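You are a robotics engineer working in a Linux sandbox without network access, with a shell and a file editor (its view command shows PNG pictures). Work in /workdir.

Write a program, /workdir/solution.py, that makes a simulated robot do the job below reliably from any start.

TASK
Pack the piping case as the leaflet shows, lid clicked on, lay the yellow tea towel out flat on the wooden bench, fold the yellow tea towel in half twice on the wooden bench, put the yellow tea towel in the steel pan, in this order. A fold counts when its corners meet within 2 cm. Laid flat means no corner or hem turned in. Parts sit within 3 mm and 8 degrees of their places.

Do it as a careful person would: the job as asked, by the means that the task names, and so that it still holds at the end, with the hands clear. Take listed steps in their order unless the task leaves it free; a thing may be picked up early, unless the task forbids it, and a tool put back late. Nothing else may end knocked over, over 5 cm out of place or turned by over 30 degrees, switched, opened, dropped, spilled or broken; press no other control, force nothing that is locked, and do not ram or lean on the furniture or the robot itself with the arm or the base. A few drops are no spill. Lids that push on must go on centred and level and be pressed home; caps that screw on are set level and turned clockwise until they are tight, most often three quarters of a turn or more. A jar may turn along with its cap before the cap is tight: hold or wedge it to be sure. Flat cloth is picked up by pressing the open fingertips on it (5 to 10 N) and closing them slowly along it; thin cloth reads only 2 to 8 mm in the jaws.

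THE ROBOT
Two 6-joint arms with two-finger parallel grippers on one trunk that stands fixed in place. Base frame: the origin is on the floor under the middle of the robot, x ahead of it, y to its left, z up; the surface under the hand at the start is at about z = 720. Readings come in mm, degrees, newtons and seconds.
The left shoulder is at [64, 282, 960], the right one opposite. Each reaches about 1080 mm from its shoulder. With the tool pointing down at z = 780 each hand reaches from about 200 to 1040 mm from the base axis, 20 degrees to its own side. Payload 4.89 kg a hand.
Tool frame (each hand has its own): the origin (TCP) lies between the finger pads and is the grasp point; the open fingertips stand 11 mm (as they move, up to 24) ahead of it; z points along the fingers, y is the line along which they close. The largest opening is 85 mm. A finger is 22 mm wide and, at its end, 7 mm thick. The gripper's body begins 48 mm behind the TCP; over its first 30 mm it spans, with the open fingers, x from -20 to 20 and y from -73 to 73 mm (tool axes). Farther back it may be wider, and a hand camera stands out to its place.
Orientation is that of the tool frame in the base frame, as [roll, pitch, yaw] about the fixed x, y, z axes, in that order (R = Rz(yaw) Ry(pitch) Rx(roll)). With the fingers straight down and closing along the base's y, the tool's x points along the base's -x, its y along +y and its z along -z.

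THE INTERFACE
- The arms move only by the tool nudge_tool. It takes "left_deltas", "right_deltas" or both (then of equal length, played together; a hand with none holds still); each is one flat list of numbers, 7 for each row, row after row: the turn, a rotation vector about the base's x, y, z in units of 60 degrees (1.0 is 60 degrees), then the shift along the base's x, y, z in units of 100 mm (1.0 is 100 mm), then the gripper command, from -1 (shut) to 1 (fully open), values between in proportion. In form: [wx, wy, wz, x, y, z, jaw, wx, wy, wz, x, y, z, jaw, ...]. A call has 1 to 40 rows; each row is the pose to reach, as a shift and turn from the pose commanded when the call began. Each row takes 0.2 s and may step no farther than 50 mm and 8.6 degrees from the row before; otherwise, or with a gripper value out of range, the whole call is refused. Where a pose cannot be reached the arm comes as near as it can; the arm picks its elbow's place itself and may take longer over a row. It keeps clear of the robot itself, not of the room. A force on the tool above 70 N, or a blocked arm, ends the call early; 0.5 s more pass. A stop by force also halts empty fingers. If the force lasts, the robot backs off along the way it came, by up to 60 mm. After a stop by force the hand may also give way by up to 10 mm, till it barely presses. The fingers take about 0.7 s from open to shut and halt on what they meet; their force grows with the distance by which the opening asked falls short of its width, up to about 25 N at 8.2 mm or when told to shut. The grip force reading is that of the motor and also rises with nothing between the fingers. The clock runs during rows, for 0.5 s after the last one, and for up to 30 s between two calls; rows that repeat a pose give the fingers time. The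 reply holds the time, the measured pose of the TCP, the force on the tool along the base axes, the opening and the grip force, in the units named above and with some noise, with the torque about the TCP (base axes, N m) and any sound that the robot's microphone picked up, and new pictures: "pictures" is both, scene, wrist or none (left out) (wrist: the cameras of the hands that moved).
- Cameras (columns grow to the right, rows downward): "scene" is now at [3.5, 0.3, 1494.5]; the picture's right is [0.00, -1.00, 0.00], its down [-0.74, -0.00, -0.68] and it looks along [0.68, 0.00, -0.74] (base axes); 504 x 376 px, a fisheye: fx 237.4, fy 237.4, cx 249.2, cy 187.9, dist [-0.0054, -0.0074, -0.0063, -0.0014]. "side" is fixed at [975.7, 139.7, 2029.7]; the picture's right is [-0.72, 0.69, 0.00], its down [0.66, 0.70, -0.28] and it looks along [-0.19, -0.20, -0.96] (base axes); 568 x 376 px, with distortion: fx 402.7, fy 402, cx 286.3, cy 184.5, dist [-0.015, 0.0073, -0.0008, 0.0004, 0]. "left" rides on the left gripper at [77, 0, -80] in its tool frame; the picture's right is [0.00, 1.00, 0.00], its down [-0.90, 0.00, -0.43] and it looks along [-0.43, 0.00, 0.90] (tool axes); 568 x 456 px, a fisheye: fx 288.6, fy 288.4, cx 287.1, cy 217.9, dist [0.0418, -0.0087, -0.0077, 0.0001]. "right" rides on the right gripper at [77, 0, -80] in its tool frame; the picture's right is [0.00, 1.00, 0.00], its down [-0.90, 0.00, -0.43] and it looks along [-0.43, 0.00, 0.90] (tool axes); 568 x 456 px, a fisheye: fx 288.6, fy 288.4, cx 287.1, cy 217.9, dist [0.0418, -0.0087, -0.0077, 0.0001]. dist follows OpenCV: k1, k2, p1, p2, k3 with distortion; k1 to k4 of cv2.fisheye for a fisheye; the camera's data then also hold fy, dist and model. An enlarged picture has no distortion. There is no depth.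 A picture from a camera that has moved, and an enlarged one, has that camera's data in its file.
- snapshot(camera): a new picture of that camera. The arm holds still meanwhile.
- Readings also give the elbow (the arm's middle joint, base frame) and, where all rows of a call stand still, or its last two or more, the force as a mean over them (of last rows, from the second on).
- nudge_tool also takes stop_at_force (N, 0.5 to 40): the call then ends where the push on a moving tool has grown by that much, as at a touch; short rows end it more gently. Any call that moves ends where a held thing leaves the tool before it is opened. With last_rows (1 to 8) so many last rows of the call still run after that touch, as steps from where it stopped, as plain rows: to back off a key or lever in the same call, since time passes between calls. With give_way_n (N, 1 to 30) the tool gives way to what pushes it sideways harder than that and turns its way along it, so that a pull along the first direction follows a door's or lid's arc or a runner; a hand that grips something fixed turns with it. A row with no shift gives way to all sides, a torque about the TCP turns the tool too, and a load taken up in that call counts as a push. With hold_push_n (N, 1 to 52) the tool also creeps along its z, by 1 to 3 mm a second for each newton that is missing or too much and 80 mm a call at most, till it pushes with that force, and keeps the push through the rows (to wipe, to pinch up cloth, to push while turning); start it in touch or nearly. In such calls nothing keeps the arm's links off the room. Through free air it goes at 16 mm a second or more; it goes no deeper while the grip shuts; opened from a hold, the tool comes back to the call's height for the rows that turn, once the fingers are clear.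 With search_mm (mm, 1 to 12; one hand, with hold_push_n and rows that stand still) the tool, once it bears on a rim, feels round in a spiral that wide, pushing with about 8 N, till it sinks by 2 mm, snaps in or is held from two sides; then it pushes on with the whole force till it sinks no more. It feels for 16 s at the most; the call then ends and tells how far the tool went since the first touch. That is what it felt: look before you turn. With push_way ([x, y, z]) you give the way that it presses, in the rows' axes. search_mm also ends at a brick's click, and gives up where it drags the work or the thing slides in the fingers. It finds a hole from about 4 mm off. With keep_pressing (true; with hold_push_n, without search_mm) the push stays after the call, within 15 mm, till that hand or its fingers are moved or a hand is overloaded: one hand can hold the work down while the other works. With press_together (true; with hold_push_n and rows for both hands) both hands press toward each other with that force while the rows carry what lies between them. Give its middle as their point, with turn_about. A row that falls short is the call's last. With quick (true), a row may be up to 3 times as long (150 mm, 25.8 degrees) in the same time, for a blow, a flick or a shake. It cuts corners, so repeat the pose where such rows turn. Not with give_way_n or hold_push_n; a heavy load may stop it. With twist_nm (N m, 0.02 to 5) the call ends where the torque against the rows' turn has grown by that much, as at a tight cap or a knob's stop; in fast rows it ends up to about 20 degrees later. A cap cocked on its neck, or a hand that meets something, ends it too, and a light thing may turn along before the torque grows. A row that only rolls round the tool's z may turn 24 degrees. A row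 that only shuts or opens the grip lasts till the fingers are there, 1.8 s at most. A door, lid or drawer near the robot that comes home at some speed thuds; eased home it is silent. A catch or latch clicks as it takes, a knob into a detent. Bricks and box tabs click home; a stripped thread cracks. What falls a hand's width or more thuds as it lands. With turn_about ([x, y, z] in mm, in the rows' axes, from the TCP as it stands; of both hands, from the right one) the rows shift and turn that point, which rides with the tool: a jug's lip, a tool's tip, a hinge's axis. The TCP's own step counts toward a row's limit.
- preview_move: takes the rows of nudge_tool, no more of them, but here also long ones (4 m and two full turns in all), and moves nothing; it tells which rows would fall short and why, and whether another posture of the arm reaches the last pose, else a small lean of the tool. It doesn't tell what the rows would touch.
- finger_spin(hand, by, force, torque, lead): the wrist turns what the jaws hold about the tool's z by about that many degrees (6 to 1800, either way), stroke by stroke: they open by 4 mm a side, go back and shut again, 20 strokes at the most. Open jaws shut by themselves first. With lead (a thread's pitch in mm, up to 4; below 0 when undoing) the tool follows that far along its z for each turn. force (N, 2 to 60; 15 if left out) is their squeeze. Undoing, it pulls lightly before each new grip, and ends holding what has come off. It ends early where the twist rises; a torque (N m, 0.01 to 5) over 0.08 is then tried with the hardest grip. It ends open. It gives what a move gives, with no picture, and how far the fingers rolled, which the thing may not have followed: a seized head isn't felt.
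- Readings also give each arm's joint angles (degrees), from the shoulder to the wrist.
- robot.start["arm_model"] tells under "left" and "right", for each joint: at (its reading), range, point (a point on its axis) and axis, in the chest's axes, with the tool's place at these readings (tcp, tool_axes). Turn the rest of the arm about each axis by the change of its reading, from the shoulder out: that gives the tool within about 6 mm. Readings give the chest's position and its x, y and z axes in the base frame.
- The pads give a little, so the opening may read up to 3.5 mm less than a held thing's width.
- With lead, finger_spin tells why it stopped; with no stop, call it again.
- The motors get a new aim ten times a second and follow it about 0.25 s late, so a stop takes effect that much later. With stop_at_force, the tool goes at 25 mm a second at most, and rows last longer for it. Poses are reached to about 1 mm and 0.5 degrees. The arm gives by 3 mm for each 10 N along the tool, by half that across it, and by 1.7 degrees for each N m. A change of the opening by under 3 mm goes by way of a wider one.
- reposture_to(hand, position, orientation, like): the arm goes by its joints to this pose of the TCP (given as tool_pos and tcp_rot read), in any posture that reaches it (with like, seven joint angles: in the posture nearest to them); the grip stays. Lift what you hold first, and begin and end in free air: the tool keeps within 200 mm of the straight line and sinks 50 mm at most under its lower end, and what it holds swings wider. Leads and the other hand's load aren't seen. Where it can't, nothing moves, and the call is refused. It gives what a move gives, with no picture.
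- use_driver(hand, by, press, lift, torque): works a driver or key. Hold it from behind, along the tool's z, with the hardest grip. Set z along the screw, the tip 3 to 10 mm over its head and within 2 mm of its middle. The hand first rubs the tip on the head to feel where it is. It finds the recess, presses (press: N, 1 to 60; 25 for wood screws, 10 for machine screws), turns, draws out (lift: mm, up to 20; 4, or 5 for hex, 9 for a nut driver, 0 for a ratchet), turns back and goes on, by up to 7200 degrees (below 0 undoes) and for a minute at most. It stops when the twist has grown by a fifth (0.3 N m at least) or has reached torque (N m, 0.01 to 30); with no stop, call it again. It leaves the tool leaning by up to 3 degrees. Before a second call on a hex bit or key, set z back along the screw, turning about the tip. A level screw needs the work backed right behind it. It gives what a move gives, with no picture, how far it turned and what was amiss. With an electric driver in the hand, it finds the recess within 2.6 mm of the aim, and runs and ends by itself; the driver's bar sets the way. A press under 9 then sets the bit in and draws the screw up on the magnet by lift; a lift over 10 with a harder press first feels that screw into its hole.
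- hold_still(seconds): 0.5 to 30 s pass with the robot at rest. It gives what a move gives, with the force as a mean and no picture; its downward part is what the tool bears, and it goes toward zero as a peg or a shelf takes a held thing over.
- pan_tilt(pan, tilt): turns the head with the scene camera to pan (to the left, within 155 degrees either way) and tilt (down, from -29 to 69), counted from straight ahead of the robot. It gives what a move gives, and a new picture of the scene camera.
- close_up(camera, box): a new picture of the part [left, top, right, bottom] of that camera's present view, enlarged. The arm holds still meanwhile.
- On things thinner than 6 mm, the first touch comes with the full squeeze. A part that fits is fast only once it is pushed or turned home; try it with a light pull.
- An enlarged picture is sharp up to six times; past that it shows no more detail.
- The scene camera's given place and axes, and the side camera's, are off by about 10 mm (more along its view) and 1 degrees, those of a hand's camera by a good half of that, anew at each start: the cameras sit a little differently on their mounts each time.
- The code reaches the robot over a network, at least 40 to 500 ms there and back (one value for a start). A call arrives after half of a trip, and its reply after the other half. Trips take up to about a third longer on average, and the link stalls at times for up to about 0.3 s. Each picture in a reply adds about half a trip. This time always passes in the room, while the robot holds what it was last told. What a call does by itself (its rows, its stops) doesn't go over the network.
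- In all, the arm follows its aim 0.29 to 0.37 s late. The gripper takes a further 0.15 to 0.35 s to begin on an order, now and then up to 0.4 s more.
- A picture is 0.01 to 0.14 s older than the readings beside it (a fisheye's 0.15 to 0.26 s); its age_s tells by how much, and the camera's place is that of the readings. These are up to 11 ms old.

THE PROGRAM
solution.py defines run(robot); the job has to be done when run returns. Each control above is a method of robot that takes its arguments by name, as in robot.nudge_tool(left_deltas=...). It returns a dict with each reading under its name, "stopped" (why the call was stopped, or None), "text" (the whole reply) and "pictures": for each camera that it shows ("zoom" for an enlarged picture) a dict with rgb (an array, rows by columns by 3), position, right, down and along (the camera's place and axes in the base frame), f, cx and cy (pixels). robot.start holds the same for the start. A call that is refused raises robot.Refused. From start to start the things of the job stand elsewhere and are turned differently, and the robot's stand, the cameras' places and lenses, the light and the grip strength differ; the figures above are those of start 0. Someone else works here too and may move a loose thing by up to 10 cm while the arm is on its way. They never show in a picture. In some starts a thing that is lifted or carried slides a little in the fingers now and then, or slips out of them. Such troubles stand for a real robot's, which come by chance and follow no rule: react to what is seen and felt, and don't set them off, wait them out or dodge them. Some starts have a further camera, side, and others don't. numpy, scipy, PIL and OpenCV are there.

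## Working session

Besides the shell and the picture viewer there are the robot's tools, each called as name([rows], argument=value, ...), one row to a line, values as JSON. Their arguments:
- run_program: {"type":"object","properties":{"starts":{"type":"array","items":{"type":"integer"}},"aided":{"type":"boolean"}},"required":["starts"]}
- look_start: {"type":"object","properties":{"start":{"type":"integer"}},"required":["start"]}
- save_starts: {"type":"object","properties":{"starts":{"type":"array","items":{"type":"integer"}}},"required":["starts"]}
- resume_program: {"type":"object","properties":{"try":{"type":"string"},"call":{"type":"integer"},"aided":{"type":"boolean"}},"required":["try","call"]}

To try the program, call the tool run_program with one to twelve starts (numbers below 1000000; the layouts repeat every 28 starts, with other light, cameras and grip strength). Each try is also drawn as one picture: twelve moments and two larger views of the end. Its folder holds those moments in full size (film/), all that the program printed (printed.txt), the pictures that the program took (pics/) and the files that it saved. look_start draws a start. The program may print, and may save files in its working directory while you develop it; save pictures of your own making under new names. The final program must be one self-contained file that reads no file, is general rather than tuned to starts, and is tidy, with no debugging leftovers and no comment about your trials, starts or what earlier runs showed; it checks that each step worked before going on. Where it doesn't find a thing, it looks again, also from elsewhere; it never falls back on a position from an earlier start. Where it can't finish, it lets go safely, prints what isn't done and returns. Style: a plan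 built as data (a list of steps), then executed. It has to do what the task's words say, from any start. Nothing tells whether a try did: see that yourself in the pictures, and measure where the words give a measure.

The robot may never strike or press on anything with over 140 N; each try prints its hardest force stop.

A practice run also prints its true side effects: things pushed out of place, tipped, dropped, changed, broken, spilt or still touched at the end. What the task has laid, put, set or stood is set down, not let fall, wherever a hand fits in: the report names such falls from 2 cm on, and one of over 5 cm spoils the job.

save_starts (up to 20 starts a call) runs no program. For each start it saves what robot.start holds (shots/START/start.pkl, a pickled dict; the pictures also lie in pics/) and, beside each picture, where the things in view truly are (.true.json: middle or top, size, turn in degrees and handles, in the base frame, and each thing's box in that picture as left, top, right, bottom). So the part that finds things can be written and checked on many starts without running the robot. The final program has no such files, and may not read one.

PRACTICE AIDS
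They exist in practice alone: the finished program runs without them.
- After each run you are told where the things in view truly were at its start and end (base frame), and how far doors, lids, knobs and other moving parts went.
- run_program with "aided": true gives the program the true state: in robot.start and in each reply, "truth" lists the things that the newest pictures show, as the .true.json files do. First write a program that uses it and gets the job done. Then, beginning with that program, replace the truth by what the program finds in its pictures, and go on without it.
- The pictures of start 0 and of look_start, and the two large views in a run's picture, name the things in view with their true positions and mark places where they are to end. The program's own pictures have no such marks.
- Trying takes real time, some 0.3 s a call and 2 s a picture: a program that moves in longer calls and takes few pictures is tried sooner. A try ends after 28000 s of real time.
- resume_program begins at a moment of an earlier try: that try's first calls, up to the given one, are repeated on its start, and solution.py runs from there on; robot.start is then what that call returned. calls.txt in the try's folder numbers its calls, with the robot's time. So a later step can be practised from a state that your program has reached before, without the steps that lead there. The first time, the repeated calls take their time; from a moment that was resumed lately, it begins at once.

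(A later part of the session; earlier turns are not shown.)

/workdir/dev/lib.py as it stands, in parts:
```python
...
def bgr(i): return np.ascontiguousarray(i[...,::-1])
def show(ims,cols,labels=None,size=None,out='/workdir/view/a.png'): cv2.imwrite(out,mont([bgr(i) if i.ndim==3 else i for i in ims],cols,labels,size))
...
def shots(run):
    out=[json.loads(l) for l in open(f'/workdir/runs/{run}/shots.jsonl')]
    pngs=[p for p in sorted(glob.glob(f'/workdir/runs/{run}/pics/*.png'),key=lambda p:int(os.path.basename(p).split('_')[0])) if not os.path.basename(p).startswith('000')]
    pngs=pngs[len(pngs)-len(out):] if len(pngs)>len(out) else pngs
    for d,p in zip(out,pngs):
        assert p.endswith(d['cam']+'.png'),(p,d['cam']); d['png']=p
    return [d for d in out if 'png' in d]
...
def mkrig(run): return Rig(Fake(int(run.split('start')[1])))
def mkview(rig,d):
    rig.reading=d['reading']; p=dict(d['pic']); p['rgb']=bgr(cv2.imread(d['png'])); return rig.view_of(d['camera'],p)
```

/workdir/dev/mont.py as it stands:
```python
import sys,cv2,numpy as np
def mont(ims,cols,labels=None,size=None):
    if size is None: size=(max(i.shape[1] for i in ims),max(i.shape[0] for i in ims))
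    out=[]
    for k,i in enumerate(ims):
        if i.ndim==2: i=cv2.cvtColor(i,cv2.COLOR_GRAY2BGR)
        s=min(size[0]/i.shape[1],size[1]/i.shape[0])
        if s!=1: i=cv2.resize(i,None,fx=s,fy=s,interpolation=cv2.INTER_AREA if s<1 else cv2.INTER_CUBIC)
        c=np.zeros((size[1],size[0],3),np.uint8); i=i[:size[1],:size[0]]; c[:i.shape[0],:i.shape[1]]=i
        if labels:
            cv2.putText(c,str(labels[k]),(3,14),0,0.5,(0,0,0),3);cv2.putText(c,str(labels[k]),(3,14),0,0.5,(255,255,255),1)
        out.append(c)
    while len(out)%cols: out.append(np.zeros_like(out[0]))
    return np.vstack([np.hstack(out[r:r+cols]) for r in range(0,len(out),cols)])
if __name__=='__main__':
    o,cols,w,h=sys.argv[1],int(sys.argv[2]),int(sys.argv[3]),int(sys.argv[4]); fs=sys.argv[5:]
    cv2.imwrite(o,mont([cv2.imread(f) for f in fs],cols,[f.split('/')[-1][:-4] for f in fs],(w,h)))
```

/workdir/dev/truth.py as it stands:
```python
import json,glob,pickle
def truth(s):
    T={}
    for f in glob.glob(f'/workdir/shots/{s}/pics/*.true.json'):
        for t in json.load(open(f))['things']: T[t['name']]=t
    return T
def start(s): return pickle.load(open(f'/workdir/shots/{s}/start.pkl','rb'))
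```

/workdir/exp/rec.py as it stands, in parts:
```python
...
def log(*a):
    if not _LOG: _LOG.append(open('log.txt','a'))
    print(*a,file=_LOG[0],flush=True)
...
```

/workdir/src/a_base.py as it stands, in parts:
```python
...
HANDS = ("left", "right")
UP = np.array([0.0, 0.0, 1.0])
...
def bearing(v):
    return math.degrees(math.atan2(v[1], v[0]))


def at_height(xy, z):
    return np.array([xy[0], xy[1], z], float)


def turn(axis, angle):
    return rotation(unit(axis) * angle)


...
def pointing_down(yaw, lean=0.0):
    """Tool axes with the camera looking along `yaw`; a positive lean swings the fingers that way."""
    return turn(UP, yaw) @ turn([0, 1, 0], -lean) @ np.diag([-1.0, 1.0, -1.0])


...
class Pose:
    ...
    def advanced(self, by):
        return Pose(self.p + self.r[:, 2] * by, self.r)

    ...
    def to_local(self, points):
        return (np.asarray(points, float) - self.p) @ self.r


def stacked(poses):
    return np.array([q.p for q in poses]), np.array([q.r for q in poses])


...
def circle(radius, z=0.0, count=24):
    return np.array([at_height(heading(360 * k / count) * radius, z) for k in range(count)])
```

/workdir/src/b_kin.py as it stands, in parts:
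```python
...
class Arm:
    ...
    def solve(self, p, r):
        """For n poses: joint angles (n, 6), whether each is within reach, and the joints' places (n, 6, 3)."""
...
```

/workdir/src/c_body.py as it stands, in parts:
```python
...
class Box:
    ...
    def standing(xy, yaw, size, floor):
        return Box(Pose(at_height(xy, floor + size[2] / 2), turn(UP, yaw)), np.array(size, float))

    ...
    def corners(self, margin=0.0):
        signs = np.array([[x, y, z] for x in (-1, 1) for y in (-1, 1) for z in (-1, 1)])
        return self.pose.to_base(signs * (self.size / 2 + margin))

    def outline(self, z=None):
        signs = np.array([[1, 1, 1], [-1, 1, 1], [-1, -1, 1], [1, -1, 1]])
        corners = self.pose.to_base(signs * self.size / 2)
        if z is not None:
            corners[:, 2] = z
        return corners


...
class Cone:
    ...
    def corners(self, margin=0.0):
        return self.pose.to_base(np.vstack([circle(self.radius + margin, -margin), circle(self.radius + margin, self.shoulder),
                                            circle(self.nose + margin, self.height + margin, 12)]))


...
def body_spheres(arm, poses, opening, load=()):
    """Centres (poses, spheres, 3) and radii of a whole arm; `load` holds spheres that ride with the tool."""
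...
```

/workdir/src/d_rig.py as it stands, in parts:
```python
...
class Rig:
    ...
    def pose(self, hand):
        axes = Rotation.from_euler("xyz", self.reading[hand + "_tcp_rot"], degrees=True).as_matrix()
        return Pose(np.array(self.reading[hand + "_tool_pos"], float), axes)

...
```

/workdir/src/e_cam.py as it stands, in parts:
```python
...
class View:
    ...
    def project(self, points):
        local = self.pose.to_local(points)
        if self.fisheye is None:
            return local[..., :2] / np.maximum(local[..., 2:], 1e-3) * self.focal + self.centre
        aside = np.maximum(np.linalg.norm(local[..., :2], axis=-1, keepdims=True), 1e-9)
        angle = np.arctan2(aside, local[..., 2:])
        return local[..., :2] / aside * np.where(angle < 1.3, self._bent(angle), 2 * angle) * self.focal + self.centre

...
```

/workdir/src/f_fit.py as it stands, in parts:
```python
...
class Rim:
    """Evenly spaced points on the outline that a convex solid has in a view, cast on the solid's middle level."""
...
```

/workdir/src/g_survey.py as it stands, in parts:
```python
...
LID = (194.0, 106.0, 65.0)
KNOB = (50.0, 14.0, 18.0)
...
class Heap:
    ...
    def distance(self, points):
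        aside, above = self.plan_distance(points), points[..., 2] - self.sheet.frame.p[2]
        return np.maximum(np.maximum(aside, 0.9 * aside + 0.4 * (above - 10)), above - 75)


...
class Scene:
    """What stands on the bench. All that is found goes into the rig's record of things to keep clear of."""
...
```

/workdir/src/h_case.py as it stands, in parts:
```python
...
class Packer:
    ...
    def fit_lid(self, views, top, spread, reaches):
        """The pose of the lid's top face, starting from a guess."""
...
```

```bash
cd /workdir && cat src/g_survey.py
```

```text
# ---------------------------------------------------------------- finding the things of the job

BENCH = (695.0, 1200.0, 1.0)
LEAFLET = (193.0, 420.0, 265.0)
LEAFLET_LEAN = 27.0
PAN = (215.0, 275.0, 40.0)
BOARD = (220.0, 240.0, 8.0)
CASE = (200.0, 112.0, 13.0)
LID = (194.0, 106.0, 65.0)
KNOB = (50.0, 14.0, 18.0)
DISC_RADIUS = 16.9
PEG_PLACES = np.array([(38.0 * (k - 2), 24.0, 0.0) for k in range(5)] + [(38.0 * (k - 1.5), -24.0, 0.0) for k in range(4)])
PEGS = [f"peg {k}" for k in range(len(PEG_PLACES))]

# Hue, and brightness beside that of the wood.
COLOURS = {"brown": (19, 0.4), "pink": (340, 1.0), "purple": (278, 0.55), "blue": (225, 0.65), "teal": (177, 0.6),
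           "green": (122, 0.55), "yellow": (48, 1.0), "orange": (25, 1.0), "red": (3, 0.8)}


def vivid(view):
    """Where a picture is more strongly coloured than the wood, the floor and the cloth are."""
    needed = np.interp(view.hue, [0, 8, 14, 58, 74, 335, 360], [0.5, 0.66, 0.74, 0.78, 0.35, 0.28, 0.5])
    return ramp(view.saturation - needed, -0.05, 0.07) * ramp(view.saturation * view.brightness, 0.06, 0.12)


def tinted(hue):
    return lambda view: vivid(view) * ramp(abs(wrap(view.hue - hue)), *((17, 10) if abs(wrap(hue - 20)) < 45 else (36, 24)))


def yellow_cloth(view):
    return ramp(abs(view.hue - 54), 14, 10) * ramp(view.saturation, 0.4, 0.55) * ramp(view.brightness, 0.15, 0.25)


def colour_at(views, points):
    """The hue and the brightness that these points have in the views that see them."""
    hues, brightness = [], []
    for view in views:
        pixels = view.project(points[view.sees(points)])
        if len(pixels):
            hues += list(view.sample(view.hue, pixels, nearest=True))
            brightness += list(view.sample(view.brightness, pixels))
    if not hues:
        return None
    rough = bearing(np.mean([heading(hue) for hue in hues], 0))
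    return (rough + np.median(wrap(np.array(hues) - rough))) % 360, float(np.median(brightness))


def colour_mismatch(colour, name):
    hue, brightness = COLOURS[name]
    return (wrap(colour[0] - hue) / (12 if abs(wrap(hue - 20)) < 45 else 22)) ** 2 + (math.log(colour[1] / brightness) / 0.5) ** 2


def piping_tip(pose, nose=5.3):
    return Cone(pose, 12.0, 16.0, 43.0, nose)


def resting_tip(xy, yaw, tilt, ground, nose=5.3):
    """A tip that touches the ground, with its middle over xy and its nose tilted from upright toward `yaw`."""
    axes = turn(UP, yaw) @ turn([0, 1, 0], tilt)
    tip = piping_tip(Pose(at_height(xy, 0) - axes[:, 2] * 21.5, axes), nose)
    return piping_tip(tip.pose.shifted(UP * (ground - tip.corners()[:, 2].min())), nose)


@dataclass
class Heap:
    """Cloth on the bench: each pixel of the sheet holds its distance from the cloth's outline."""

    sheet: Sheet
    gaps: np.ndarray

    def plan_distance(self, points):
        pixels = self.sheet.to_pixels(points)
        inside = np.clip(np.round(pixels), 0, np.array(self.gaps.shape[::-1]) - 1).astype(int)
        return self.gaps[inside[..., 1], inside[..., 0]] + np.linalg.norm(pixels - inside, axis=-1) * self.sheet.scale

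    def distance(self, points):
        aside, above = self.plan_distance(points), points[..., 2] - self.sheet.frame.p[2]
        return np.maximum(np.maximum(aside, 0.9 * aside + 0.4 * (above - 10)), above - 75)


def signed_gaps(mask, scale):
    mask = mask.astype(np.uint8)
    return (cv2.distanceTransform(1 - mask, cv2.DIST_L2, 5) - cv2.distanceTransform(mask, cv2.DIST_L2, 5)) * scale


def largest_part(mask):
    count, labels, stats, _ = cv2.connectedComponentsWithStats(mask.astype(np.uint8))
    return labels == 1 + np.argmax(stats[1:, cv2.CC_STAT_AREA]) if count > 1 else np.zeros(mask.shape, bool)


class Scene:
    """What stands on the bench. All that is found goes into the rig's record of things to keep clear of."""

    def __init__(self, rig):
        self.rig, self.things, self.floor = rig, rig.things, rig.floor
        self.bench = None
        self.pegs = {}
        self.packed = []

    def area(self, scale):
        return Sheet.around(self.bench.pose.p, (BENCH[0] + 160, BENCH[1] + 160), scale, self.bench.yaw)

    def on_bench(self, margin):
        return lambda points: self.bench.plan_distance(points) < -margin

    def ground(self, xy):
        board = self.things.get("board")
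        return board.top if board and board.plan_distance(xy) < 6 else self.floor

    def without(self, views, *names, margin=4.0):
        solids = [self.things[name].corners(margin) for name in names if name in self.things]
        return [view.without(solids) for view in views]

    def find_box(self, views, measure, size, base, least):
        """A box of this size whose top shows high in the measure; None if none scores at least so much."""
        def top(values):
            return [Box.standing(values, values[2], size, base).outline(base + height)]

        length, width, height = size
        layers = [(base + height, patch(length - 8, width - 8), border(length + 8, width + 8, 22))]
        place, score = match_stencil(views, self.area(4.0), measure, layers, math.hypot(length, width) / 2 + 40,
                                     range(0, 180, 4), self.on_bench(min(length, width) / 4))
        if score < least:
            return None
        place = fit_outline(views, top, place, np.array([15.0, 15.0, 4.0]), (14, 8, 5), 9.0, measure).values
        return Box.standing(place, place[2], size, base)

    # ---- the furniture

    def find_bench(self, views):
        depth, length, _ = BENCH
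        layers = [(self.floor, border(depth - 160, length - 160, 75), border(depth + 10, length + 10, 75))]
        area = Sheet.around((700, 0, self.floor), (2200, 3000), 14.0)
        place, score = match_stencil(views, area, wood, layers, 800, range(0, 180, 3))
        if score < 0.35:
            return False
        place[2] = wrap(place[2] + (180 if heading(place[2])[:2] @ place[:2] < 0 else 0))
        self.bench = Box.standing(place, place[2], BENCH, self.floor - 1)
        return True

    def refine_bench(self, views):
        def solid(values):
            return [Box.standing(values, values[2], BENCH, self.floor - 1).outline(self.floor)]

        fit = fit_outline(views, solid, [*self.bench.pose.p[:2], self.bench.yaw], np.array([30.0, 30.0, 3.0]),
                          (50, 25, 12, 7), 25.0, wood)
        self.bench = Box.standing(fit.values, fit.values[2], BENCH, self.floor - 1)

    def find_leaflet(self, views):
        depth, width, height = LEAFLET
        slope = math.tan(math.radians(LEAFLET_LEAN))
        layers = [(self.floor, patch(30, width, (17, 0)), patch(30, width, (-17, 0)))]
        for rise in (30, 90, 160):
            strip, wider = patch(30, width, (slope * rise, 0)), patch(30, width + 100, (slope * rise, 0))
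            layers.append((self.floor + rise, strip, lambda x, y, a=strip, b=wider: b(x, y) & ~a(x, y)))

        def front(values):
            corners = [(slope * rise, side * width / 2, rise) for side in (-1, 1) for rise in (0, height)]
            return [Pose(at_height(values, self.floor), turn(UP, values[2])).to_base(corners)]

        views = self.without(views, "pan", "case")
        place, score = match_stencil(views, self.area(5.0), colourless, layers, 300,
                                     self.bench.yaw + np.arange(-45, 46, 3), self.on_bench(60))
        if score < 0.3:
            return False
        place = fit_outline(views, front, place, np.array([20.0, 20.0, 8.0]), (35, 20, 10), 15.0, colourless).values
        foot = Pose(at_height(place, self.floor), turn(UP, place[2]))
        face = foot.r @ turn([0, 1, 0], LEAFLET_LEAN)
        slant = height / math.cos(math.radians(LEAFLET_LEAN))
        self.things["leaflet"] = Box(Pose(foot.p + face @ [10, 0, slant / 2], face), np.array([20.0, width + 6, slant]))
        self.things["leaflet's back"] = Box.standing(foot.to_base([depth - 35, 0, 0]), place[2], (70, width, height), self.floor)
        return True

    # ---- the case

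    @property
    def case(self):
        box = self.things["case"]
        return Pose(at_height(box.pose.p, box.top), box.pose.r)

    def set_case(self, place):
        self.things["case"] = Box.standing(place, place[2], CASE, self.floor)
        for name, peg in zip(PEGS, PEG_PLACES):
            self.things[name] = Cone(Pose(self.case.to_base(peg), self.case.r), 10.0, 4.0, 19.0, 5.0)
        for colour in self.packed:
            self.things[colour] = piping_tip(self.seat(colour))

    def seat(self, colour):
        return self.things[PEGS[self.pegs[colour]]].pose

    def find_case(self, views):
        def discs(x, y, radius=14):
            return np.min([np.hypot(x - peg[0], y - peg[1]) for peg in PEG_PLACES], 0) < radius

        layers = [(self.floor + CASE[2], lambda x, y: patch(*CASE[:2])(x, y) & ~discs(x, y, 19), discs)]
        place, score = match_stencil(views, self.area(3.0), colourless, layers, 118,
                                     range(0, 360, 4), self.on_bench(20))
        if score > 0.4:
            self.set_case(place)
        return score > 0.4

    def fit_case(self, views, calibrate=()):
        """Measures the case by its coloured discs, and with it how the cameras to calibrate sit on their mounts."""
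        def discs(values):
            for view in views:
                if view.camera in calibrate:
                    view.remount(values[3:].reshape(-1, 6)[calibrate.index(view.camera)])
            top = Pose(at_height(values, self.floor + CASE[2]), turn(UP, values[2]))
            return [top.to_base(peg + circle(DISC_RADIUS)) for peg in PEG_PLACES]

        guess = np.concatenate([[*self.case.p[:2], self.things["case"].yaw], *(self.rig.mounts[hand] for hand in calibrate)])
        spread = np.array([12.0, 12.0, 3.0] + [5.0, 5.0, 6.0, 0.5, 0.5, 0.5] * len(calibrate))
        rough = fit_outline(views, discs, guess, spread, (17, 12, 8, 5) if calibrate else (6, 3), 6.0, lambda view: -colourless(view))
        return fit_outline(views, discs, rough.values, spread, (3, 1.5), 3.5, tolerance=0.6)

    def name_pegs(self, views):
        colours = [colour_at(views, self.case.to_base(peg + circle(13.0))) for peg in PEG_PLACES]
        if None in colours:
            return False
        names = list(COLOURS)
        rows, columns = linear_sum_assignment([[colour_mismatch(colour, name) for name in names] for colour in colours])
        self.pegs = {names[column]: int(row) for row, column in zip(rows, columns)}
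        return True

    # ---- the other things

    def find_pan(self, views):
        pan = self.find_box(self.without(views, "leaflet", "case"), pale, PAN, self.floor, 0.55)
        if pan:
            self.things["pan"] = pan
        return pan is not None

    def set_lid(self, pose):
        """`pose` is that of the middle of the lid's top face."""
        self.things["lid"] = Box(pose.advanced(-LID[2] / 2), np.array(LID))
        self.things["knob"] = Box(pose.advanced(KNOB[2] / 2), np.array(KNOB))

    def find_lid(self, views):
        lid = self.find_box(self.without(views, "leaflet", "case", "pan"), pale, LID, self.floor + BOARD[2], 0.45)
        if lid:
            self.set_lid(lid.pose.advanced(LID[2] / 2))
        return lid is not None

    def find_board(self, views):
        board = self.find_box(self.without(views, "leaflet", "lid", "pan"), dark_grey, BOARD, self.floor, 0.35)
        if board:
            self.things["board"] = board
        return board is not None

    def find_heap(self, views):
        sheet = self.area(3.0)
        cloth = merged(self.without(views, "leaflet", "case"), sheet, yellow_cloth)[0] > 0.55
        cloth = ndimage.binary_fill_holes(cv2.morphologyEx(cloth.astype(np.uint8), cv2.MORPH_CLOSE, np.ones((3, 3))))
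        cloth = largest_part(cv2.morphologyEx(cloth.astype(np.uint8), cv2.MORPH_OPEN, np.ones((3, 3))))
        found = cloth.sum() * sheet.scale ** 2 > 8000
        if found:
            self.things["towel"] = Heap(sheet, signed_gaps(cloth, sheet.scale))
        return found

    # ---- the tips

    def measure_tip(self, views, colour, near, search, known=None):
        """The tip of this colour within `search` mm of a place, and how well it fits the pictures (1 at best).

        From aslant a tip that stands looks much like one that lies, so how it was `known` to be counts too.
        """
        ground, hue, matches = self.ground(near), COLOURS[colour][0], []
        sheet = Sheet.around(at_height(near, ground + 14), (2 * search + 110,) * 2, 1.25)
        flats = [view.flatten(sheet, tinted(hue)(view).astype(np.float32)) for view in views]
        for yaw, tilt in [(0, 0)] + [(yaw, 103) for yaw in range(0, 360, 20)]:
            corners, score = resting_tip(near, yaw, tilt, ground).corners(), 0.0
            for view, (values, seen) in zip(views, flats):
                inside = np.zeros((89, 89), np.uint8)
                outline = (view.cast(corners, ground + 14) - sheet.frame.p)[:, :2] / sheet.scale + 44
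                cv2.fillConvexPoly(inside, cv2.convexHull(np.round(outline).astype(np.int32)), 1)
                around = cv2.dilate(inside, np.ones((9, 9))) - inside
                kernel = (inside / inside.sum() - around / around.sum()).astype(np.float32)
                score = score + cv2.filter2D(((values - 0.3) * seen).astype(np.float32), -1, kernel) / len(views)
            score = np.where(np.linalg.norm(sheet.points() - sheet.frame.p, axis=-1) < search, score, -1)
            row, column = np.unravel_index(np.argmax(score), score.shape)
            matches.append((score[row, column], sheet.to_base([column, row])[:2], yaw, tilt))
        fits = [(0.0, 0.0, None)]
        for score, xy, yaw, tilt in [matches[0], max(matches[1:], key=lambda match: match[0])]:
            if score < 0.15:
                continue
            ground = self.ground(xy)
            fit = fit_outline(views, lambda v: [resting_tip(v, v[2], v[3], ground, v[4]).corners()], [*xy, yaw, tilt, 5.3],
                              np.array([5.0, 5.0, 25.0, 4.0 if tilt else 0.01, 0.5]), (4, 2.5, 1.5), 2.5, tolerance=0.7)
            tip, quality = resting_tip(fit.values, *fit.values[2:4], ground, fit.values[4]), (score + fit.agreement) / 2
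            unchanged = known is not None and dist(known.middle, tip.middle) < 18 and known.axis @ tip.axis > 0.8
            fits.append((quality + 0.15 * unchanged, quality, tip))
        _, quality, tip = max(fits, key=lambda fit: fit[0])
        return tip, quality

    def find_tips(self, views):
        """Finds the tips that are not packed yet, and tells the colours that it has not found."""
        views = self.without(self.without(views, "leaflet", "lid", *self.packed), "case", *PEGS, margin=-1.0)
        names, sheet, found = [name for name in COLOURS if name not in self.packed], self.area(3.0), []
        sheet.frame.p[2] += 18
        for name in names:
            values = merged(views, sheet, tinted(COLOURS[name][0]))[0] * self.on_bench(-15)(sheet.points())
            blobs = cv2.GaussianBlur(values, (0, 0), 2.2) - cv2.GaussianBlur(values, (0, 0), 7)
            peaks = np.argwhere((blobs == cv2.dilate(blobs, np.ones((11, 11)))) & (blobs > 0.1))
            for row, column in sorted(peaks, key=lambda peak: -blobs[tuple(peak)])[:4]:
                place = sheet.to_base([column, row])
                best = sorted((view for view in views if view.sees(place + circle(14.0)).mean() > 0.6),
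                              key=lambda view: dist(view.pose.p, place) / unit(view.pose.p - place)[2] ** 3)[:2]
                tip, quality = self.measure_tip(best, name, place, 16.0) if best else (None, 0)
                colour = quality > 0.4 and colour_at(best, tip.pose.advanced(18).p + circle(5.0))
                if colour:
                    found.append((quality, tip, colour))
        found.sort(key=lambda item: -item[0])
        found = [item for k, item in enumerate(found) if all(dist(item[1].middle, better[1].middle) > 17 for better in found[:k])]
        costs = np.array([[min(colour_mismatch(colour, name) + 10 * (1 - quality), 12) for name in names]
                          for quality, _, colour in found]).reshape(-1, len(names))
        for name in names:
            self.things.pop(name, None)
        for row, column in zip(*linear_sum_assignment(costs)):
            if costs[row, column] < 12:
                self.things[names[column]] = found[row][1]
        return [name for name in names if name not in self.things]

    # ---- looking round

    def overview(self, places=((-150, -390), (90, -390), (90, 0), (-150, 0), (-150, 370), (90, 370)), distance=430.0, swing=0.0):
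        """Pictures from high over these places of the bench, given from its middle to the back and to the left."""
        views = [self.rig.look_at(self.bench.pose.to_base([back, left, 0]), distance, yaw=self.bench.yaw + swing, aim=8.0)
                 for back, left in places]
        return [view for view in views if view]

    def keep_above(self, height):
        self.things["unexplored"] = Box.standing(self.bench.pose.p, self.bench.yaw, (*BENCH[:2], height), self.floor)

    def locate_bench(self):
        rig = self.rig
        views = [rig.view_of(camera, rig.robot.start["pictures"][camera]) for camera in ("scene",) + HANDS]
        rig.move({hand: [Pose(at_height(rig.pose(hand).p, rig.resting_pose(hand).p[2]), rig.pose(hand).r)] for hand in HANDS})
        for pan in (0, -45, 45, None):
            if self.find_bench(views):
                return
            if pan is not None:
                rig.reading = rig.robot.pan_tilt(pan=pan, tilt=48)
                views.append(rig.look("scene"))
        raise Failed("the wooden bench is not in sight")

    def calibrate(self):
        """Measures the case from several sides, which also shows how the hands' cameras sit on their mounts."""
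        views = []
        for hand in sorted(HANDS, key=self.rig.is_parked):
            outward = bearing(self.case.p - self.rig.arms[hand].base)
            for swing, distance, slant, aim in ((-65, 240, 0, 4), (0, 300, 20, 20), (65, 240, 0, 12)):
                views.append(self.rig.look_at(self.case.p, distance, (hand,), outward + swing, slant, aim))
        views = [view for view in views if view]
        hands = tuple(hand for hand in HANDS if any(view.camera == hand for view in views))
        if not views or not self.find_case(views):
            return False
        fit = self.fit_case(views, hands)
        if fit.agreement < 0.6:
            return False
        self.set_case(fit.values[:3])
        self.rig.mounts.update(zip(hands, fit.values[3:].reshape(-1, 6)))
        return self.name_pegs(views)

    def survey(self):
        self.locate_bench()
        views = []
        for swing in (0, 50, -50):
            self.keep_above(LEAFLET[2] + 15)
            views += self.overview(swing=swing)
            self.refine_bench(views)
            if self.find_case(views) and self.find_pan(views) and self.find_leaflet(views):
                self.keep_above(LID[2] + KNOB[2] + 15)
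                if self.pegs or self.calibrate():
                    for view in views:
                        view.remount(self.rig.mounts[view.camera])
                    self.refine_bench(views)
                    if self.find_pan(views) and self.find_leaflet(views) and self.find_lid(views) and self.find_heap(views):
                        self.find_board(views)
                        self.find_tips(views)
                        del self.things["unexplored"]
                        return
        raise Failed("the case, its lid, the leaflet, the towel and the pan were not all found")

    def look_again(self, swing):
        """Looks over the whole bench for the loose things."""
        views = self.overview(swing=swing)
        if "case" not in self.packed and self.find_case(views):
            self.set_case(self.fit_case(self.without(views, *PEGS, *self.packed)).values)
        self.find_lid(views)
        self.find_heap(views)
        return self.find_tips(views)

    def locate_case(self, hand):
        raise Failed("the case has moved")
```

```bash
cd /workdir && cat exp/rec.py exp/c1.py dev/lib.py dev/build.py
```

```text
# ======== development only: logs every call, keeps readings beside pictures
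import json as _json
_LOG=[]
def log(*a):
    if not _LOG: _LOG.append(open('log.txt','a'))
    print(*a,file=_LOG[0],flush=True)
def _js(o): return o.tolist() if hasattr(o,'tolist') else str(o)
class Rec:
    def __init__(s,robot):
        s._r=robot; s.start=robot.start; s.Refused=robot.Refused; s.truth={}; s.n=0; s.tag=''; s.last=robot.start; s.t0=time.time()
        s._take(robot.start); s.f=open('shots.jsonl','a')
    def _take(s,r):
        tr=r.get('truth')
        if tr:
            for t in (tr['things'] if isinstance(tr,dict) else tr): s.truth[t['name']]=t
        if 'left_tool_pos' in r: s.last=r
    def __getattr__(s,name):
        def call(**kw):
            t=time.time(); r=getattr(s._r,name)(**kw); s._take(r)
            if name!='preview_move': s.n+=1
            hands=[h for h in HANDS if h+'_deltas' in kw]
            odd=[f'{k}:{str(v)[:90]}' for k,v in r.items() if not k.startswith(('left_','right_','left joints','right joints','chest','head','stopped')) and k not in('text','pictures','time','truth')]
            log(f"#{s.n} t{r.get('time',0):.0f} r{time.time()-s.t0:.0f} {name[:5]}",kw.get('camera',''),*[f"{h[0]}{len(kw[h+'_deltas'])//7} {r[h+'_tool_pos']} F{r.get(h+'_mean force',r[h+'_ft_force'])} w{r[h+'_gripper_width']} g{r[h+'_finger_force']}" for h in hands],(r.get('stopped') or '')[:60],*odd)
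            for cam,p in (r.get('pictures') or {}).items():
                print(_json.dumps(dict(n=s.n,cam=cam,camera=kw.get('camera',cam),tag=s.tag,pic={k:v for k,v in p.items() if k!='rgb'},reading={k:v for k,v in s.last.items() if k.startswith(('left_','right_'))},truth=s.truth),default=_js),file=s.f,flush=True)
            return r
        return call
def report(robot,scene):
    T=robot.truth; o=[]
    for c in COLOURS:
        t=T.get(c+' piping tip')
        if t and c in scene.things: o.append(f"{c[:3]} {np.round(np.array(t['centre'])-scene.things[c].middle).astype(int)}"+(f" tilt{t['tilt']}" if t['tilt'] else ''))
        else: o.append(c+' ?')
    log('TIPS',*o)
    for n,k in (('piping case','case'),('case lid','lid'),('towel pan','pan'),('black pastry board','board')):
        if n in T and k in scene.things: t=T[n]; b=scene.things[k]; log('  ',k,np.round(b.pose.p[:2]-t.get('centre',t.get('top'))[:2],1),round(wrap(b.yaw-t['yaw'],180),1))
def run(robot):
    import traceback
    robot=Rec(robot); rig=Rig(robot); scene=Scene(rig); packer=Packer(rig,scene)
    try:
        robot.tag='survey'; scene.survey(); report(robot,scene); log('mounts',{h:np.round(rig.mounts[h],2) for h in HANDS})
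        for c in COLOURS:
            robot.tag=c; packer.pack_tip(c)
        report(robot,scene)
        robot.tag='packed'; rig.look_at(scene.case.p,200); rig.look_at(scene.case.p,200,slant=45)
        robot.tag='lid'
        for sw in(-30,30): rig.look_at(scene.things['knob'].pose.p,190,yaw=sw)
    except Exception: log(traceback.format_exc())
import sys,glob,json,pickle,os
sys.path.insert(0,'/workdir/dev')
from truth import truth,start
from mont import mont
for f in sorted(glob.glob('/workdir/src/*.py')): exec(compile(open(f).read(),f,'exec'))
def bgr(i): return np.ascontiguousarray(i[...,::-1])
def show(ims,cols,labels=None,size=None,out='/workdir/view/a.png'): cv2.imwrite(out,mont([bgr(i) if i.ndim==3 else i for i in ims],cols,labels,size))
def loadpic(png):
    d=json.load(open(png[:-3]+'json')); d['rgb']=bgr(cv2.imread(png)); return d
class Still:
    """fake robot that only returns the start pictures"""
    def __init__(s,n): s.start=start(n)
    def snapshot(s,camera): return {'pictures':{camera:s.start['pictures'][camera]}}
def shots(run):
    out=[json.loads(l) for l in open(f'/workdir/runs/{run}/shots.jsonl')]
    pngs=[p for p in sorted(glob.glob(f'/workdir/runs/{run}/pics/*.png'),key=lambda p:int(os.path.basename(p).split('_')[0])) if not os.path.basename(p).startswith('000')]
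    pngs=pngs[len(pngs)-len(out):] if len(pngs)>len(out) else pngs
    for d,p in zip(out,pngs):
        assert p.endswith(d['cam']+'.png'),(p,d['cam']); d['png']=p
    return [d for d in out if 'png' in d]
class Fake:
    def __init__(s,n): s.start=start(n%28)
def mkrig(run): return Rig(Fake(int(run.split('start')[1])))
def mkview(rig,d):
    rig.reading=d['reading']; p=dict(d['pic']); p['rgb']=bgr(cv2.imread(d['png'])); return rig.view_of(d['camera'],p)
import sys,glob
fs=sys.argv[1:]
src=sorted(glob.glob('/workdir/src/*.py'))
if fs and fs[0]=='-b': src=src[:2]; fs=fs[1:]
txt='\n\n'.join(open(f).read().rstrip('\n')+'\n' for f in src+['/workdir/exp/'+f+'.py' for f in fs])
open('/workdir/solution.py','w').write(txt); compile(txt,'solution.py','exec'); print(len(txt.splitlines()),'lines')
```

```bash
cd /workdir && grep -n -A14 "PLAN red" runs/011_start8/log.txt | head -18 | cut -c1-200; echo; grep -A16 "PLAN purple" runs/011_start0/log.txt | cut -c1-200; tail -12 runs/011_start0/log.txt | cut -c1-200; ls runs/011_start0 runs/011_start0/film; cat runs/011_start0/printed.txt | tail -5
```

```text
198:PLAN red left 43 [ 0.56 -0.32 -0.77] None None
199-#168 t321 r342 nudge  l25 [1089.0, 263.7, 796.7] F[0.8, -1.3, -0.5] w36.9 g0.0 
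200-#169 t0 r343 snaps left  taken:
201-#170 t322 r345 nudge  l1 [1087.7, 265.2, 786.8] F[0.6, 0.6, 0.8] w36.9 g0.1 
202-#171 t325 r347 nudge  l8 [1088.4, 264.7, 755.8] F[-0.8, -0.1, 2.6] w36.9 g0.0 stopped in row 8 (left hand): the force on the tool changed 
203-MISSED a finger met something beside the red tip
204-#172 t326 r349 nudge  l3 [1088.6, 264.7, 756.1] F[-0.84, 0.12, 1.44] w36.9 g0.0 
205-#173 t328 r351 nudge  l6 [1087.4, 264.9, 804.3] F[0.3, 0.9, 0.5] w36.9 g0.0 
206-#174 t334 r356 nudge  l25 [1058.5, 266.5, 882.4] F[0.3, 0.0, 0.5] w84.7 g0.0 
207-#175 t0 r357 snaps left  taken:
208:PLAN red left 43 [ 0.56 -0.32 -0.77] None None
209-#176 t341 r361 nudge  l25 [1085.9, 264.1, 795.4] F[0.7, -0.2, 0.0] w37.7 g0.2 
210-#177 t0 r362 snaps left  taken:
211-#178 t342 r363 nudge  l1 [1088.2, 264.7, 786.8] F[0.0, -0.9, 0.2] w37.7 g0.0 
212-#179 t345 r365 nudge  l8 [1088.5, 264.3, 756.5] F[0.3, -0.4, 1.3] w37.7 g0.1 stopped in row 8 (left hand): the force on the tool changed 
213-MISSED a finger met something beside the red tip
214-#180 t346 r366 nudge  l3 [1088.6, 264.3, 756.6] F[-0.27, -0.1, 1.26] w37.7 g0.2 
215-#181 t348 r368 nudge  l6 [1089.3, 264.8, 802.1] F[0.0, 0.0, -0.3] w37.7 g0.0 

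PLAN purple left 7 [ 0.  0. -1.] None None
#82 t178 r183 nudge  l8 [741.4, 68.7, 795.1] F[0.0, 0.3, -0.7] w36.5 g0.2 
#83 t0 r184 snaps left  taken:
#84 t180 r185 nudge  l1 [740.4, 68.6, 785.6] F[0.1, -1.5, -0.3] w36.5 g0.1 
#85 t183 r186 nudge  l8 [740.6, 67.6, 745.5] F[0.4, 0.2, 0.3] w36.5 g0.0 
#86 t186 r188 nudge  l2 [740.7, 67.6, 745.6] F[-0.03, -0.17, -0.03] w26.5 g0.0 
#87 t188 r190 nudge  l3 [740.7, 67.6, 745.6] F[-0.07, 0.06, -0.05] w23.4 g24.8 
#88 t190 r192 nudge  l5 [741.1, 67.6, 793.5] F[-0.2, 0.2, 0.0] w23.4 g24.5 
#89 t192 r195 nudge  l10 [612.0, 243.2, 807.7] F[0.4, 0.4, -0.1] w23.4 g23.9 
#90 t0 r196 snaps left  taken:
#91 t194 r198 nudge  l3 [612.3, 245.0, 783.1] F[-0.2, 0.7, 0.0] w23.4 g25.3 
  held [ 0.1  0.6 26.4] -2.2 seat z 759.3
#92 t196 r200 nudge  l4 [612.5, 244.9, 764.9] F[0.2, 0.5, -1.0] w23.4 g24.5 
#93 t199 r204 nudge  l10 [612.3, 245.0, 759.6] F[0.2, -0.7, 0.0] w23.4 g24.3 stopped in row 10 (left hand): the force on the tool changed
  short 0.3 Outcome(touched=True, sounds='')
#94 t201 r206 nudge  l3 [612.3, 243.8, 759.5] F[-0.13, 0.29, -0.05] w32.1 g0.0 
#95 t203 r207 nudge  l6 [612.4, 243.9, 807.6] F[0.1, 0.2, -0.2] w32.1 g0.1 
   case [-0.5 -1.3] -1.0
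   lid [-2.3 -2. ] -0.2
   pan [-9.6  5.3] -0.5
   board [ 3.7 -2.5] -0.7
#199 t394 r416 nudge  l15 [644.3, 225.6, 839.9] F[1.0, 0.0, 0.6] w84.9 g0.1 
#200 t0 r417 snaps left  taken:
#201 t397 r419 nudge  l9 [556.2, 252.9, 850.7] F[-0.7, -0.5, 1.3] w84.9 g0.0 
#202 t0 r420 snaps left  taken:
#203 t401 r422 nudge  l13 [880.7, 194.6, 897.0] F[0.1, -0.8, -1.3] w84.9 g0.1 
#204 t0 r423 snaps left  taken:
#205 t405 r425 nudge  l15 [896.1, 273.0, 899.0] F[-1.0, 0.7, -0.5] w84.9 g0.0 
#206 t0 r426 snaps left  taken:
runs/011_start0:
calls.txt
film
film.png
log.txt
pics
printed.txt
shots.jsonl
solution.py

runs/011_start0/film:
00_0s.png
01_17s.png
02_51s.png
03_82s.png
04_102s.png
05_130s.png
06_157s.png
07_196s.png
08_232s.png
09_276s.png
10_344s.png
11_406s.png
```

```bash
cd /workdir && cat > /tmp/v.py <<'E'
exec(open('dev/lib.py').read())
S=shots('011_start0'); a=[d for d in S if d['tag'] in('packed','lid')]
S8=shots('011_start8'); b=[d for d in S8 if d['tag']=='red'][:2]
show([bgr(cv2.imread(d['png'])) for d in a+b],3,[d['tag'] for d in a+b])
print(json.dumps(a[-1]['truth']['case lid'])); print(json.dumps(a[-1]['truth']['piping case'])); print(json.dumps(a[-1]['truth']['red piping tip']))
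E
python /tmp/v.py
```

```text
{"name": "case lid", "centre": [848.0, 245.0, 769.0], "size": [194.0, 106.0, 83.0], "yaw": -90.0, "tilt": 0, "foot_top_z": [728.0, 811.0]}
{"name": "piping case", "centre": [588.0, 245.0, 736.0], "size": [200.0, 112.0, 32.0], "yaw": -90.0, "tilt": 0, "foot_top_z": [720.0, 752.0]}
{"name": "red piping tip", "centre": [565.0, 302.0, 755.0], "size": [24.0, 24.0, 43.0], "yaw": -95.0, "tilt": 0, "foot_top_z": [734.0, 777.0]}
```

View /workdir/view/a.png

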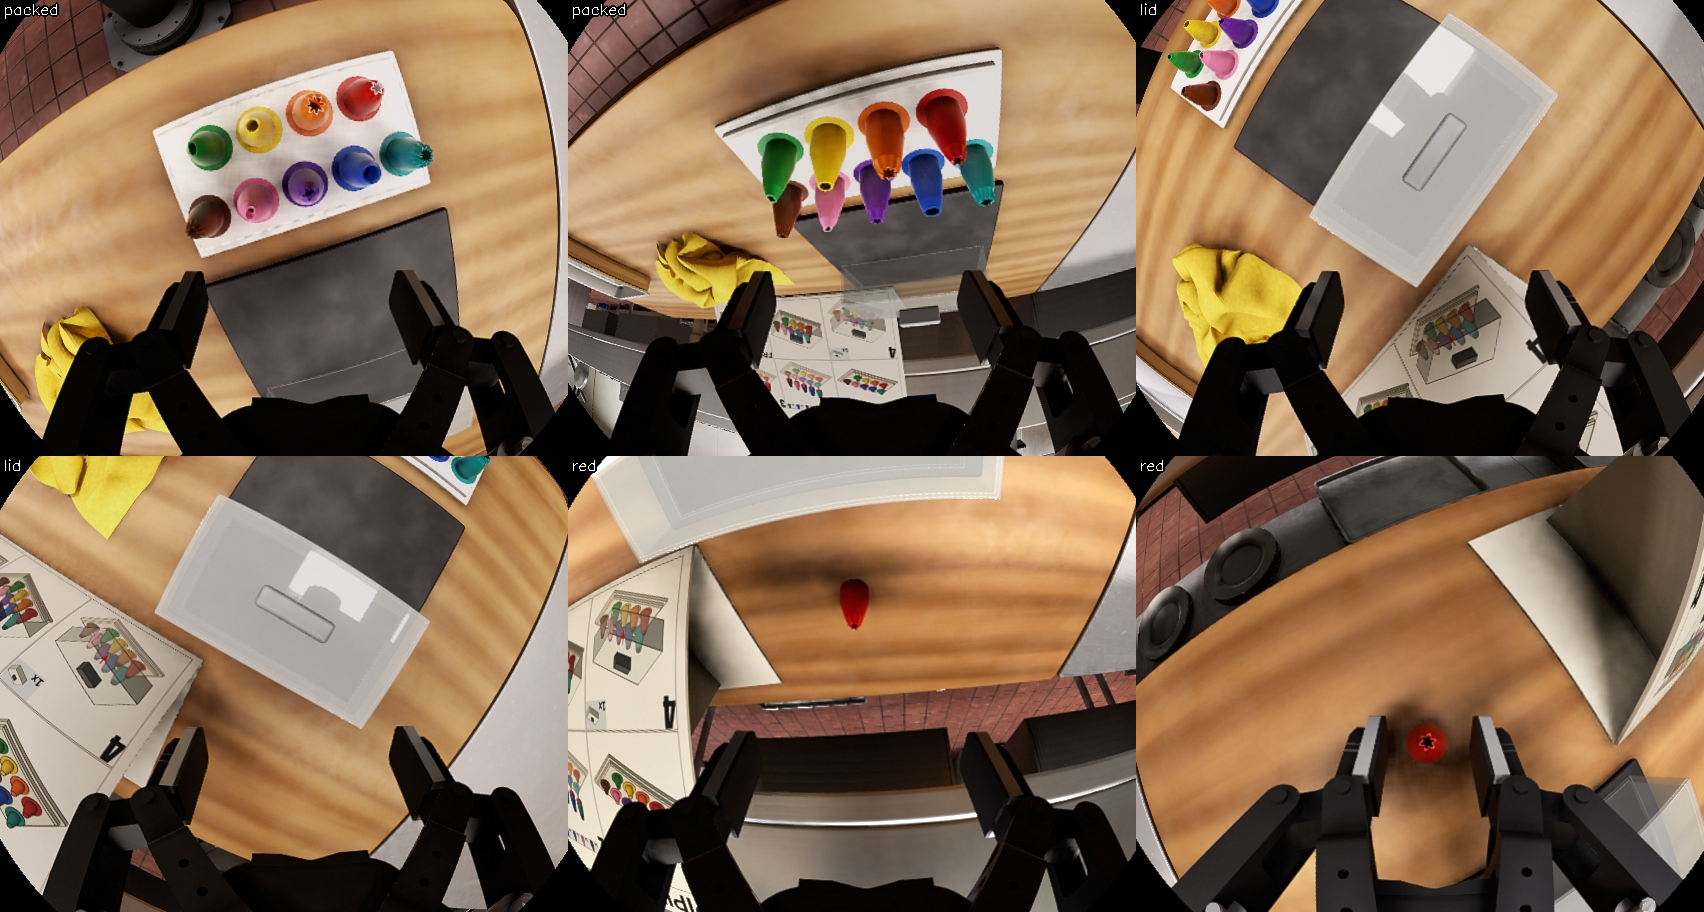

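```bash
cd /workdir && cat > /tmp/v.py <<'E'
exec(open('dev/lib.py').read())
S8=shots('011_start8'); b=[d for d in S8 if d['tag']=='red'][:2]
d=b[1]; rig=mkrig('011_start8'); rig.reading=d['reading']; T=d['truth']
for k in ('case lid','black pastry board'): print(T[k])
print([ (k,v.get('centre'),v.get('yaw'),v.get('size')) for k,v in T.items() if 'leaf' in k or 'instr' in k])
q=rig.pose('left'); q=Pose(np.array([1088.4,264.7,756.0]),q.r)
t=T['case lid']; lid=Box.standing(t['centre'],t['yaw'],LID,728); knob=Box.standing(t['centre'],t['yaw'],KNOB,793)
c,r=body_spheres(rig.arms['left'],[q],37)
for nm,bx in(('lid',lid),('knob',knob)):
    g=bx.distance(c[0])-r; i=np.argsort(g)[:4]
    for k in i: print(nm,round(g[k],1),np.round(q.to_local(c[0][k])),r[k])
print(np.round(q.to_local(lid.outline(793))), np.round(q.to_local(knob.outline(811))))
g=c[0][:,2]-720-r; i=np.argsort(g)[:8]; print([(round(g[k],1),np.round(q.to_local(c[0][k]))) for k in i])
E
python /tmp/v.py; grep -n "stopped in" runs/011_start8/calls.txt | tail -3 | cut -c1-400; tail -3 runs/011_start8/calls.txt | cut -c1-300
```

```text
{'name': 'case lid', 'centre': [948.0, 245.0, 769.0], 'size': [194.0, 106.0, 83.0], 'yaw': -90.0, 'tilt': 0, 'foot_top_z': [728.0, 811.0]}
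{'name': 'black pastry board', 'centre': [888.0, 245.0, 724.0], 'size': [220.0, 240.0, 8.0], 'yaw': -90.0, 'tilt': 0, 'foot_top_z': [720.0, 728.0]}
[('piping case leaflet', [1129.0, -61.0, 853.0], -88.0, [420.0, 193.0, 265.0])]
lid 11.5 [ -0.  48. -70.] 18.0
lid 15.0 [  -0.   -0. -108.] 38.0
lid 21.0 [ -0.  14. -72.] 23.0
lid 31.1 [ -0.  37. -39.] 16.0
knob 45.3 [  -0.   -0. -108.] 38.0
knob 46.4 [  -0.    0. -140.] 39.0
knob 52.5 [ -0.  48. -70.] 18.0
knob 58.5 [   0.   -0. -172.] 40.0
[[  11.  145.  -40.]
 [ -64.  -24. -102.]
 [-134.   29. -161.]
 [ -60.  197.  -99.]] [[ -36.  105. -102.]
 [ -55.   62. -118.]
 [ -64.   69. -126.]
 [ -45.  112. -110.]]
[(np.float64(13.0), array([-7., 22., 18.])), (np.float64(13.1), array([ -7., -22.,  18.])), (np.float64(17.5), array([ 0., 22., 18.])), (np.float64(17.6), array([ -0., -22.,  18.])), (np.float64(21.4), array([-6., 23.,  7.])), (np.float64(21.5), array([ -6., -23.,   7.])), (np.float64(22.0), array([ 7., 22., 18.])), (np.float64(22.1), array([  7., -22.,  18.]))]
227 461.9 s nudge_tool
228 463.3 s nudge_tool
229 465.3 s nudge_tool
```

```bash
cd /workdir && cat > /tmp/v.py <<'E'
exec(open('dev/lib.py').read())
rig=mkrig('011_start0')
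for s in range(28):
    T=truth(s); l=T['case lid']; c=T['piping case']; o=[]
    for h in HANDS:
        for fl in(0,180):
            ps=[Pose(at_height(t['centre'],z),pointing_down(t['yaw']+fl)) for t,z in((l,817),(l,880),(c,880),(c,812))]
            j,f,_=rig.arms[h].solve(*stacked(ps)); o.append(f"{h[0]}{fl}:{'ok' if f.all() else '--'}{j[:,2].min():3.0f}")
    tw=T.get('yellow tea towel',{}); p=T.get('towel pan',{})
    print(s,'lid',l['centre'][:2],l['yaw'],l['tilt'],'case',c['centre'][:2],c['yaw'],*o)
E
python /tmp/v.py | tr -d '[],' | sed 's/\.0//g'
```

```text
0 lid 848 245 -90 0 case 588 245 -90 l0:ok 58 l180:ok 58 r0:--  0 r180:--  0
1 lid 945 299 -91 0 case 688 295 -90 l0:ok 24 l180:ok 24 r0:--  0 r180:--  0
2 lid 848 -55 -90 0 case 558 -117 93 l0:--  0 l180:--  0 r0:ok 37 r180:ok 37
3 lid 898 295 -90 0 case 624 390 94 l0:ok 45 l180:ok 45 r0:--  0 r180:--  0
4 lid 907 203 84 0 case 646 86 -90 l0:ok 34 l180:ok 34 r0:--  0 r180:--  0
5 lid 898 295 -90 0 case 637 350 -85 l0:ok 45 l180:ok 45 r0:--  0 r180:--  0
6 lid 748 245 -90 0 case 459 289 86 l0:ok 82 l180:ok 82 r0:--  0 r180:--  0
7 lid 544 294 128 0 case 384 94 -45 l0:ok119 l180:ok119 r0:ok 39 r180:ok 39
8 lid 948 245 -90 0 case 675 254 -85 l0:-- 13 l180:-- 13 r0:--  0 r180:--  0
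9 lid 648 545 -90 0 case 363 556 -93 l0:ok102 l180:ok102 r0:--  0 r180:--  0
10 lid 898 245 -90 0 case 624 242 -91 l0:ok 42 l180:ok 42 r0:--  0 r180:--  0
11 lid 798 195 -90 0 case 513 188 -97 l0:ok 68 l180:ok 68 r0:--  0 r180:--  0
12 lid 918 284 -88 0 case 611 387 106 l0:ok 37 l180:ok 37 r0:--  0 r180:--  0
13 lid 848 195 -90 0 case 552 223 -90 l0:ok 54 l180:ok 54 r0:--  0 r180:--  0
14 lid 898 295 -90 0 case 590 357 -88 l0:ok 45 l180:ok 45 r0:--  0 r180:--  0
15 lid 849 425 104 0 case 588 345 -90 l0:ok 63 l180:ok 63 r0:--  0 r180:--  0
16 lid 937 201 83 0 case 688 295 -90 l0:ok 15 l180:ok 15 r0:--  0 r180:--  0
17 lid 748 245 -90 0 case 488 245 -90 l0:ok 82 l180:ok 82 r0:--  0 r180:--  0
18 lid 933 188 -92 4 case 639 245 -93 l0:ok 15 l180:ok 15 r0:--  0 r180:--  0
19 lid 848 245 -90 0 case 588 245 -90 l0:ok 58 l180:ok 58 r0:--  0 r180:--  0
20 lid 882 419 93 0 case 636 426 -91 l0:ok 54 l180:ok 54 r0:--  0 r180:--  0
21 lid 515 767 148 0 case 317 524 -38 l0:--107 l180:--107 r0:--  0 r180:--  0
22 lid 683 -212 -86 4 case 388 -255 -90 l0:ok 27 l180:ok 27 r0:ok 92 r180:ok 92
23 lid 949 317 99 0 case 663 247 -92 l0:ok 22 l180:ok 22 r0:--  0 r180:--  0
24 lid 913 304 99 0 case 638 287 -88 l0:ok 40 l180:ok 40 r0:--  0 r180:--  0
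25 lid 748 445 -90 0 case 475 453 -81 l0:ok 86 l180:ok 86 r0:--  0 r180:--  0
26 lid 648 -80 102 0 case 383 -38 91 l0:ok 67 l180:ok 67 r0:ok 88 r180:ok 88
27 lid 649 -40 -90 0 case 388 -55 -90 l0:ok 73 l180:ok 73 r0:ok 83 r180:ok 83
```

```bash
cd /workdir && cat > /tmp/v.py <<'E'
exec(open('dev/lib.py').read())
import re
ims=[]
for run in('011_start0','011_start22'):
    S=shots(run); rig=mkrig(run); sc=Scene(rig); pk=Packer(rig,sc)
    m=[l for l in open(f'runs/{run}/log.txt') if l.startswith('mounts')][0]
    rig.mounts.update(eval(m[7:].replace('array','np.array')))
    a=[d for d in S if d['tag']=='lid']; V=[mkview(rig,d) for d in a]; t=a[0]['truth']['case lid']; print(t)
    for off in((3,-3,2),(-4,2,-2)):
        top=Pose(np.array([t['centre'][0]+off[0],t['centre'][1]+off[1],793.]),turn(UP,t['yaw']+off[2]))
        p,f=pk.fit_lid(V,top,[5,5,4,3,3,3],(9,5,2.5,1.5))
        print(np.round(p.p,1),round(bearing(p.r[:,0]),1),np.round(p.r[:,2],3),round(f.agreement,2),round(f.coverage,2))
    for v in V:
        im=cv2.resize(v.rgb,None,fx=2,fy=2,interpolation=cv2.INTER_CUBIC)
        for c in (Box(p,np.array([*LID[:2],0.])).outline(),Box(p.advanced(9),np.array(KNOB)).corners()):
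            for q in v.project(Rim(v,c,4).points): cv2.circle(im,tuple(np.round(q*2+.5).astype(int)),1,(255,0,0),-1)
        ims.append(im[20:620,250:950])
show(ims,2)
E
python /tmp/v.py
```

```text
{'name': 'case lid', 'centre': [848.0, 245.0, 769.0], 'size': [194.0, 106.0, 83.0], 'yaw': -90.0, 'tilt': 0, 'foot_top_z': [728.0, 811.0]}
[848.2 245.2 783.9] -90.8 [0.001 0.004 1.   ] 0.96 1.0
[848.1 245.2 783.8] -90.8 [-0.004  0.004  1.   ] 0.96 1.0
{'name': 'case lid', 'centre': [683.0, -212.0, 768.0], 'size': [194.0, 106.0, 83.0], 'yaw': -86.0, 'tilt': 4, 'foot_top_z': [720.0, 816.0]}
[ 685.5 -211.   783.3] -86.1 [0.078 0.037 0.996] 0.96 1.0
[ 685.5 -211.   783.3] -86.1 [0.078 0.037 0.996] 0.96 1.0
```

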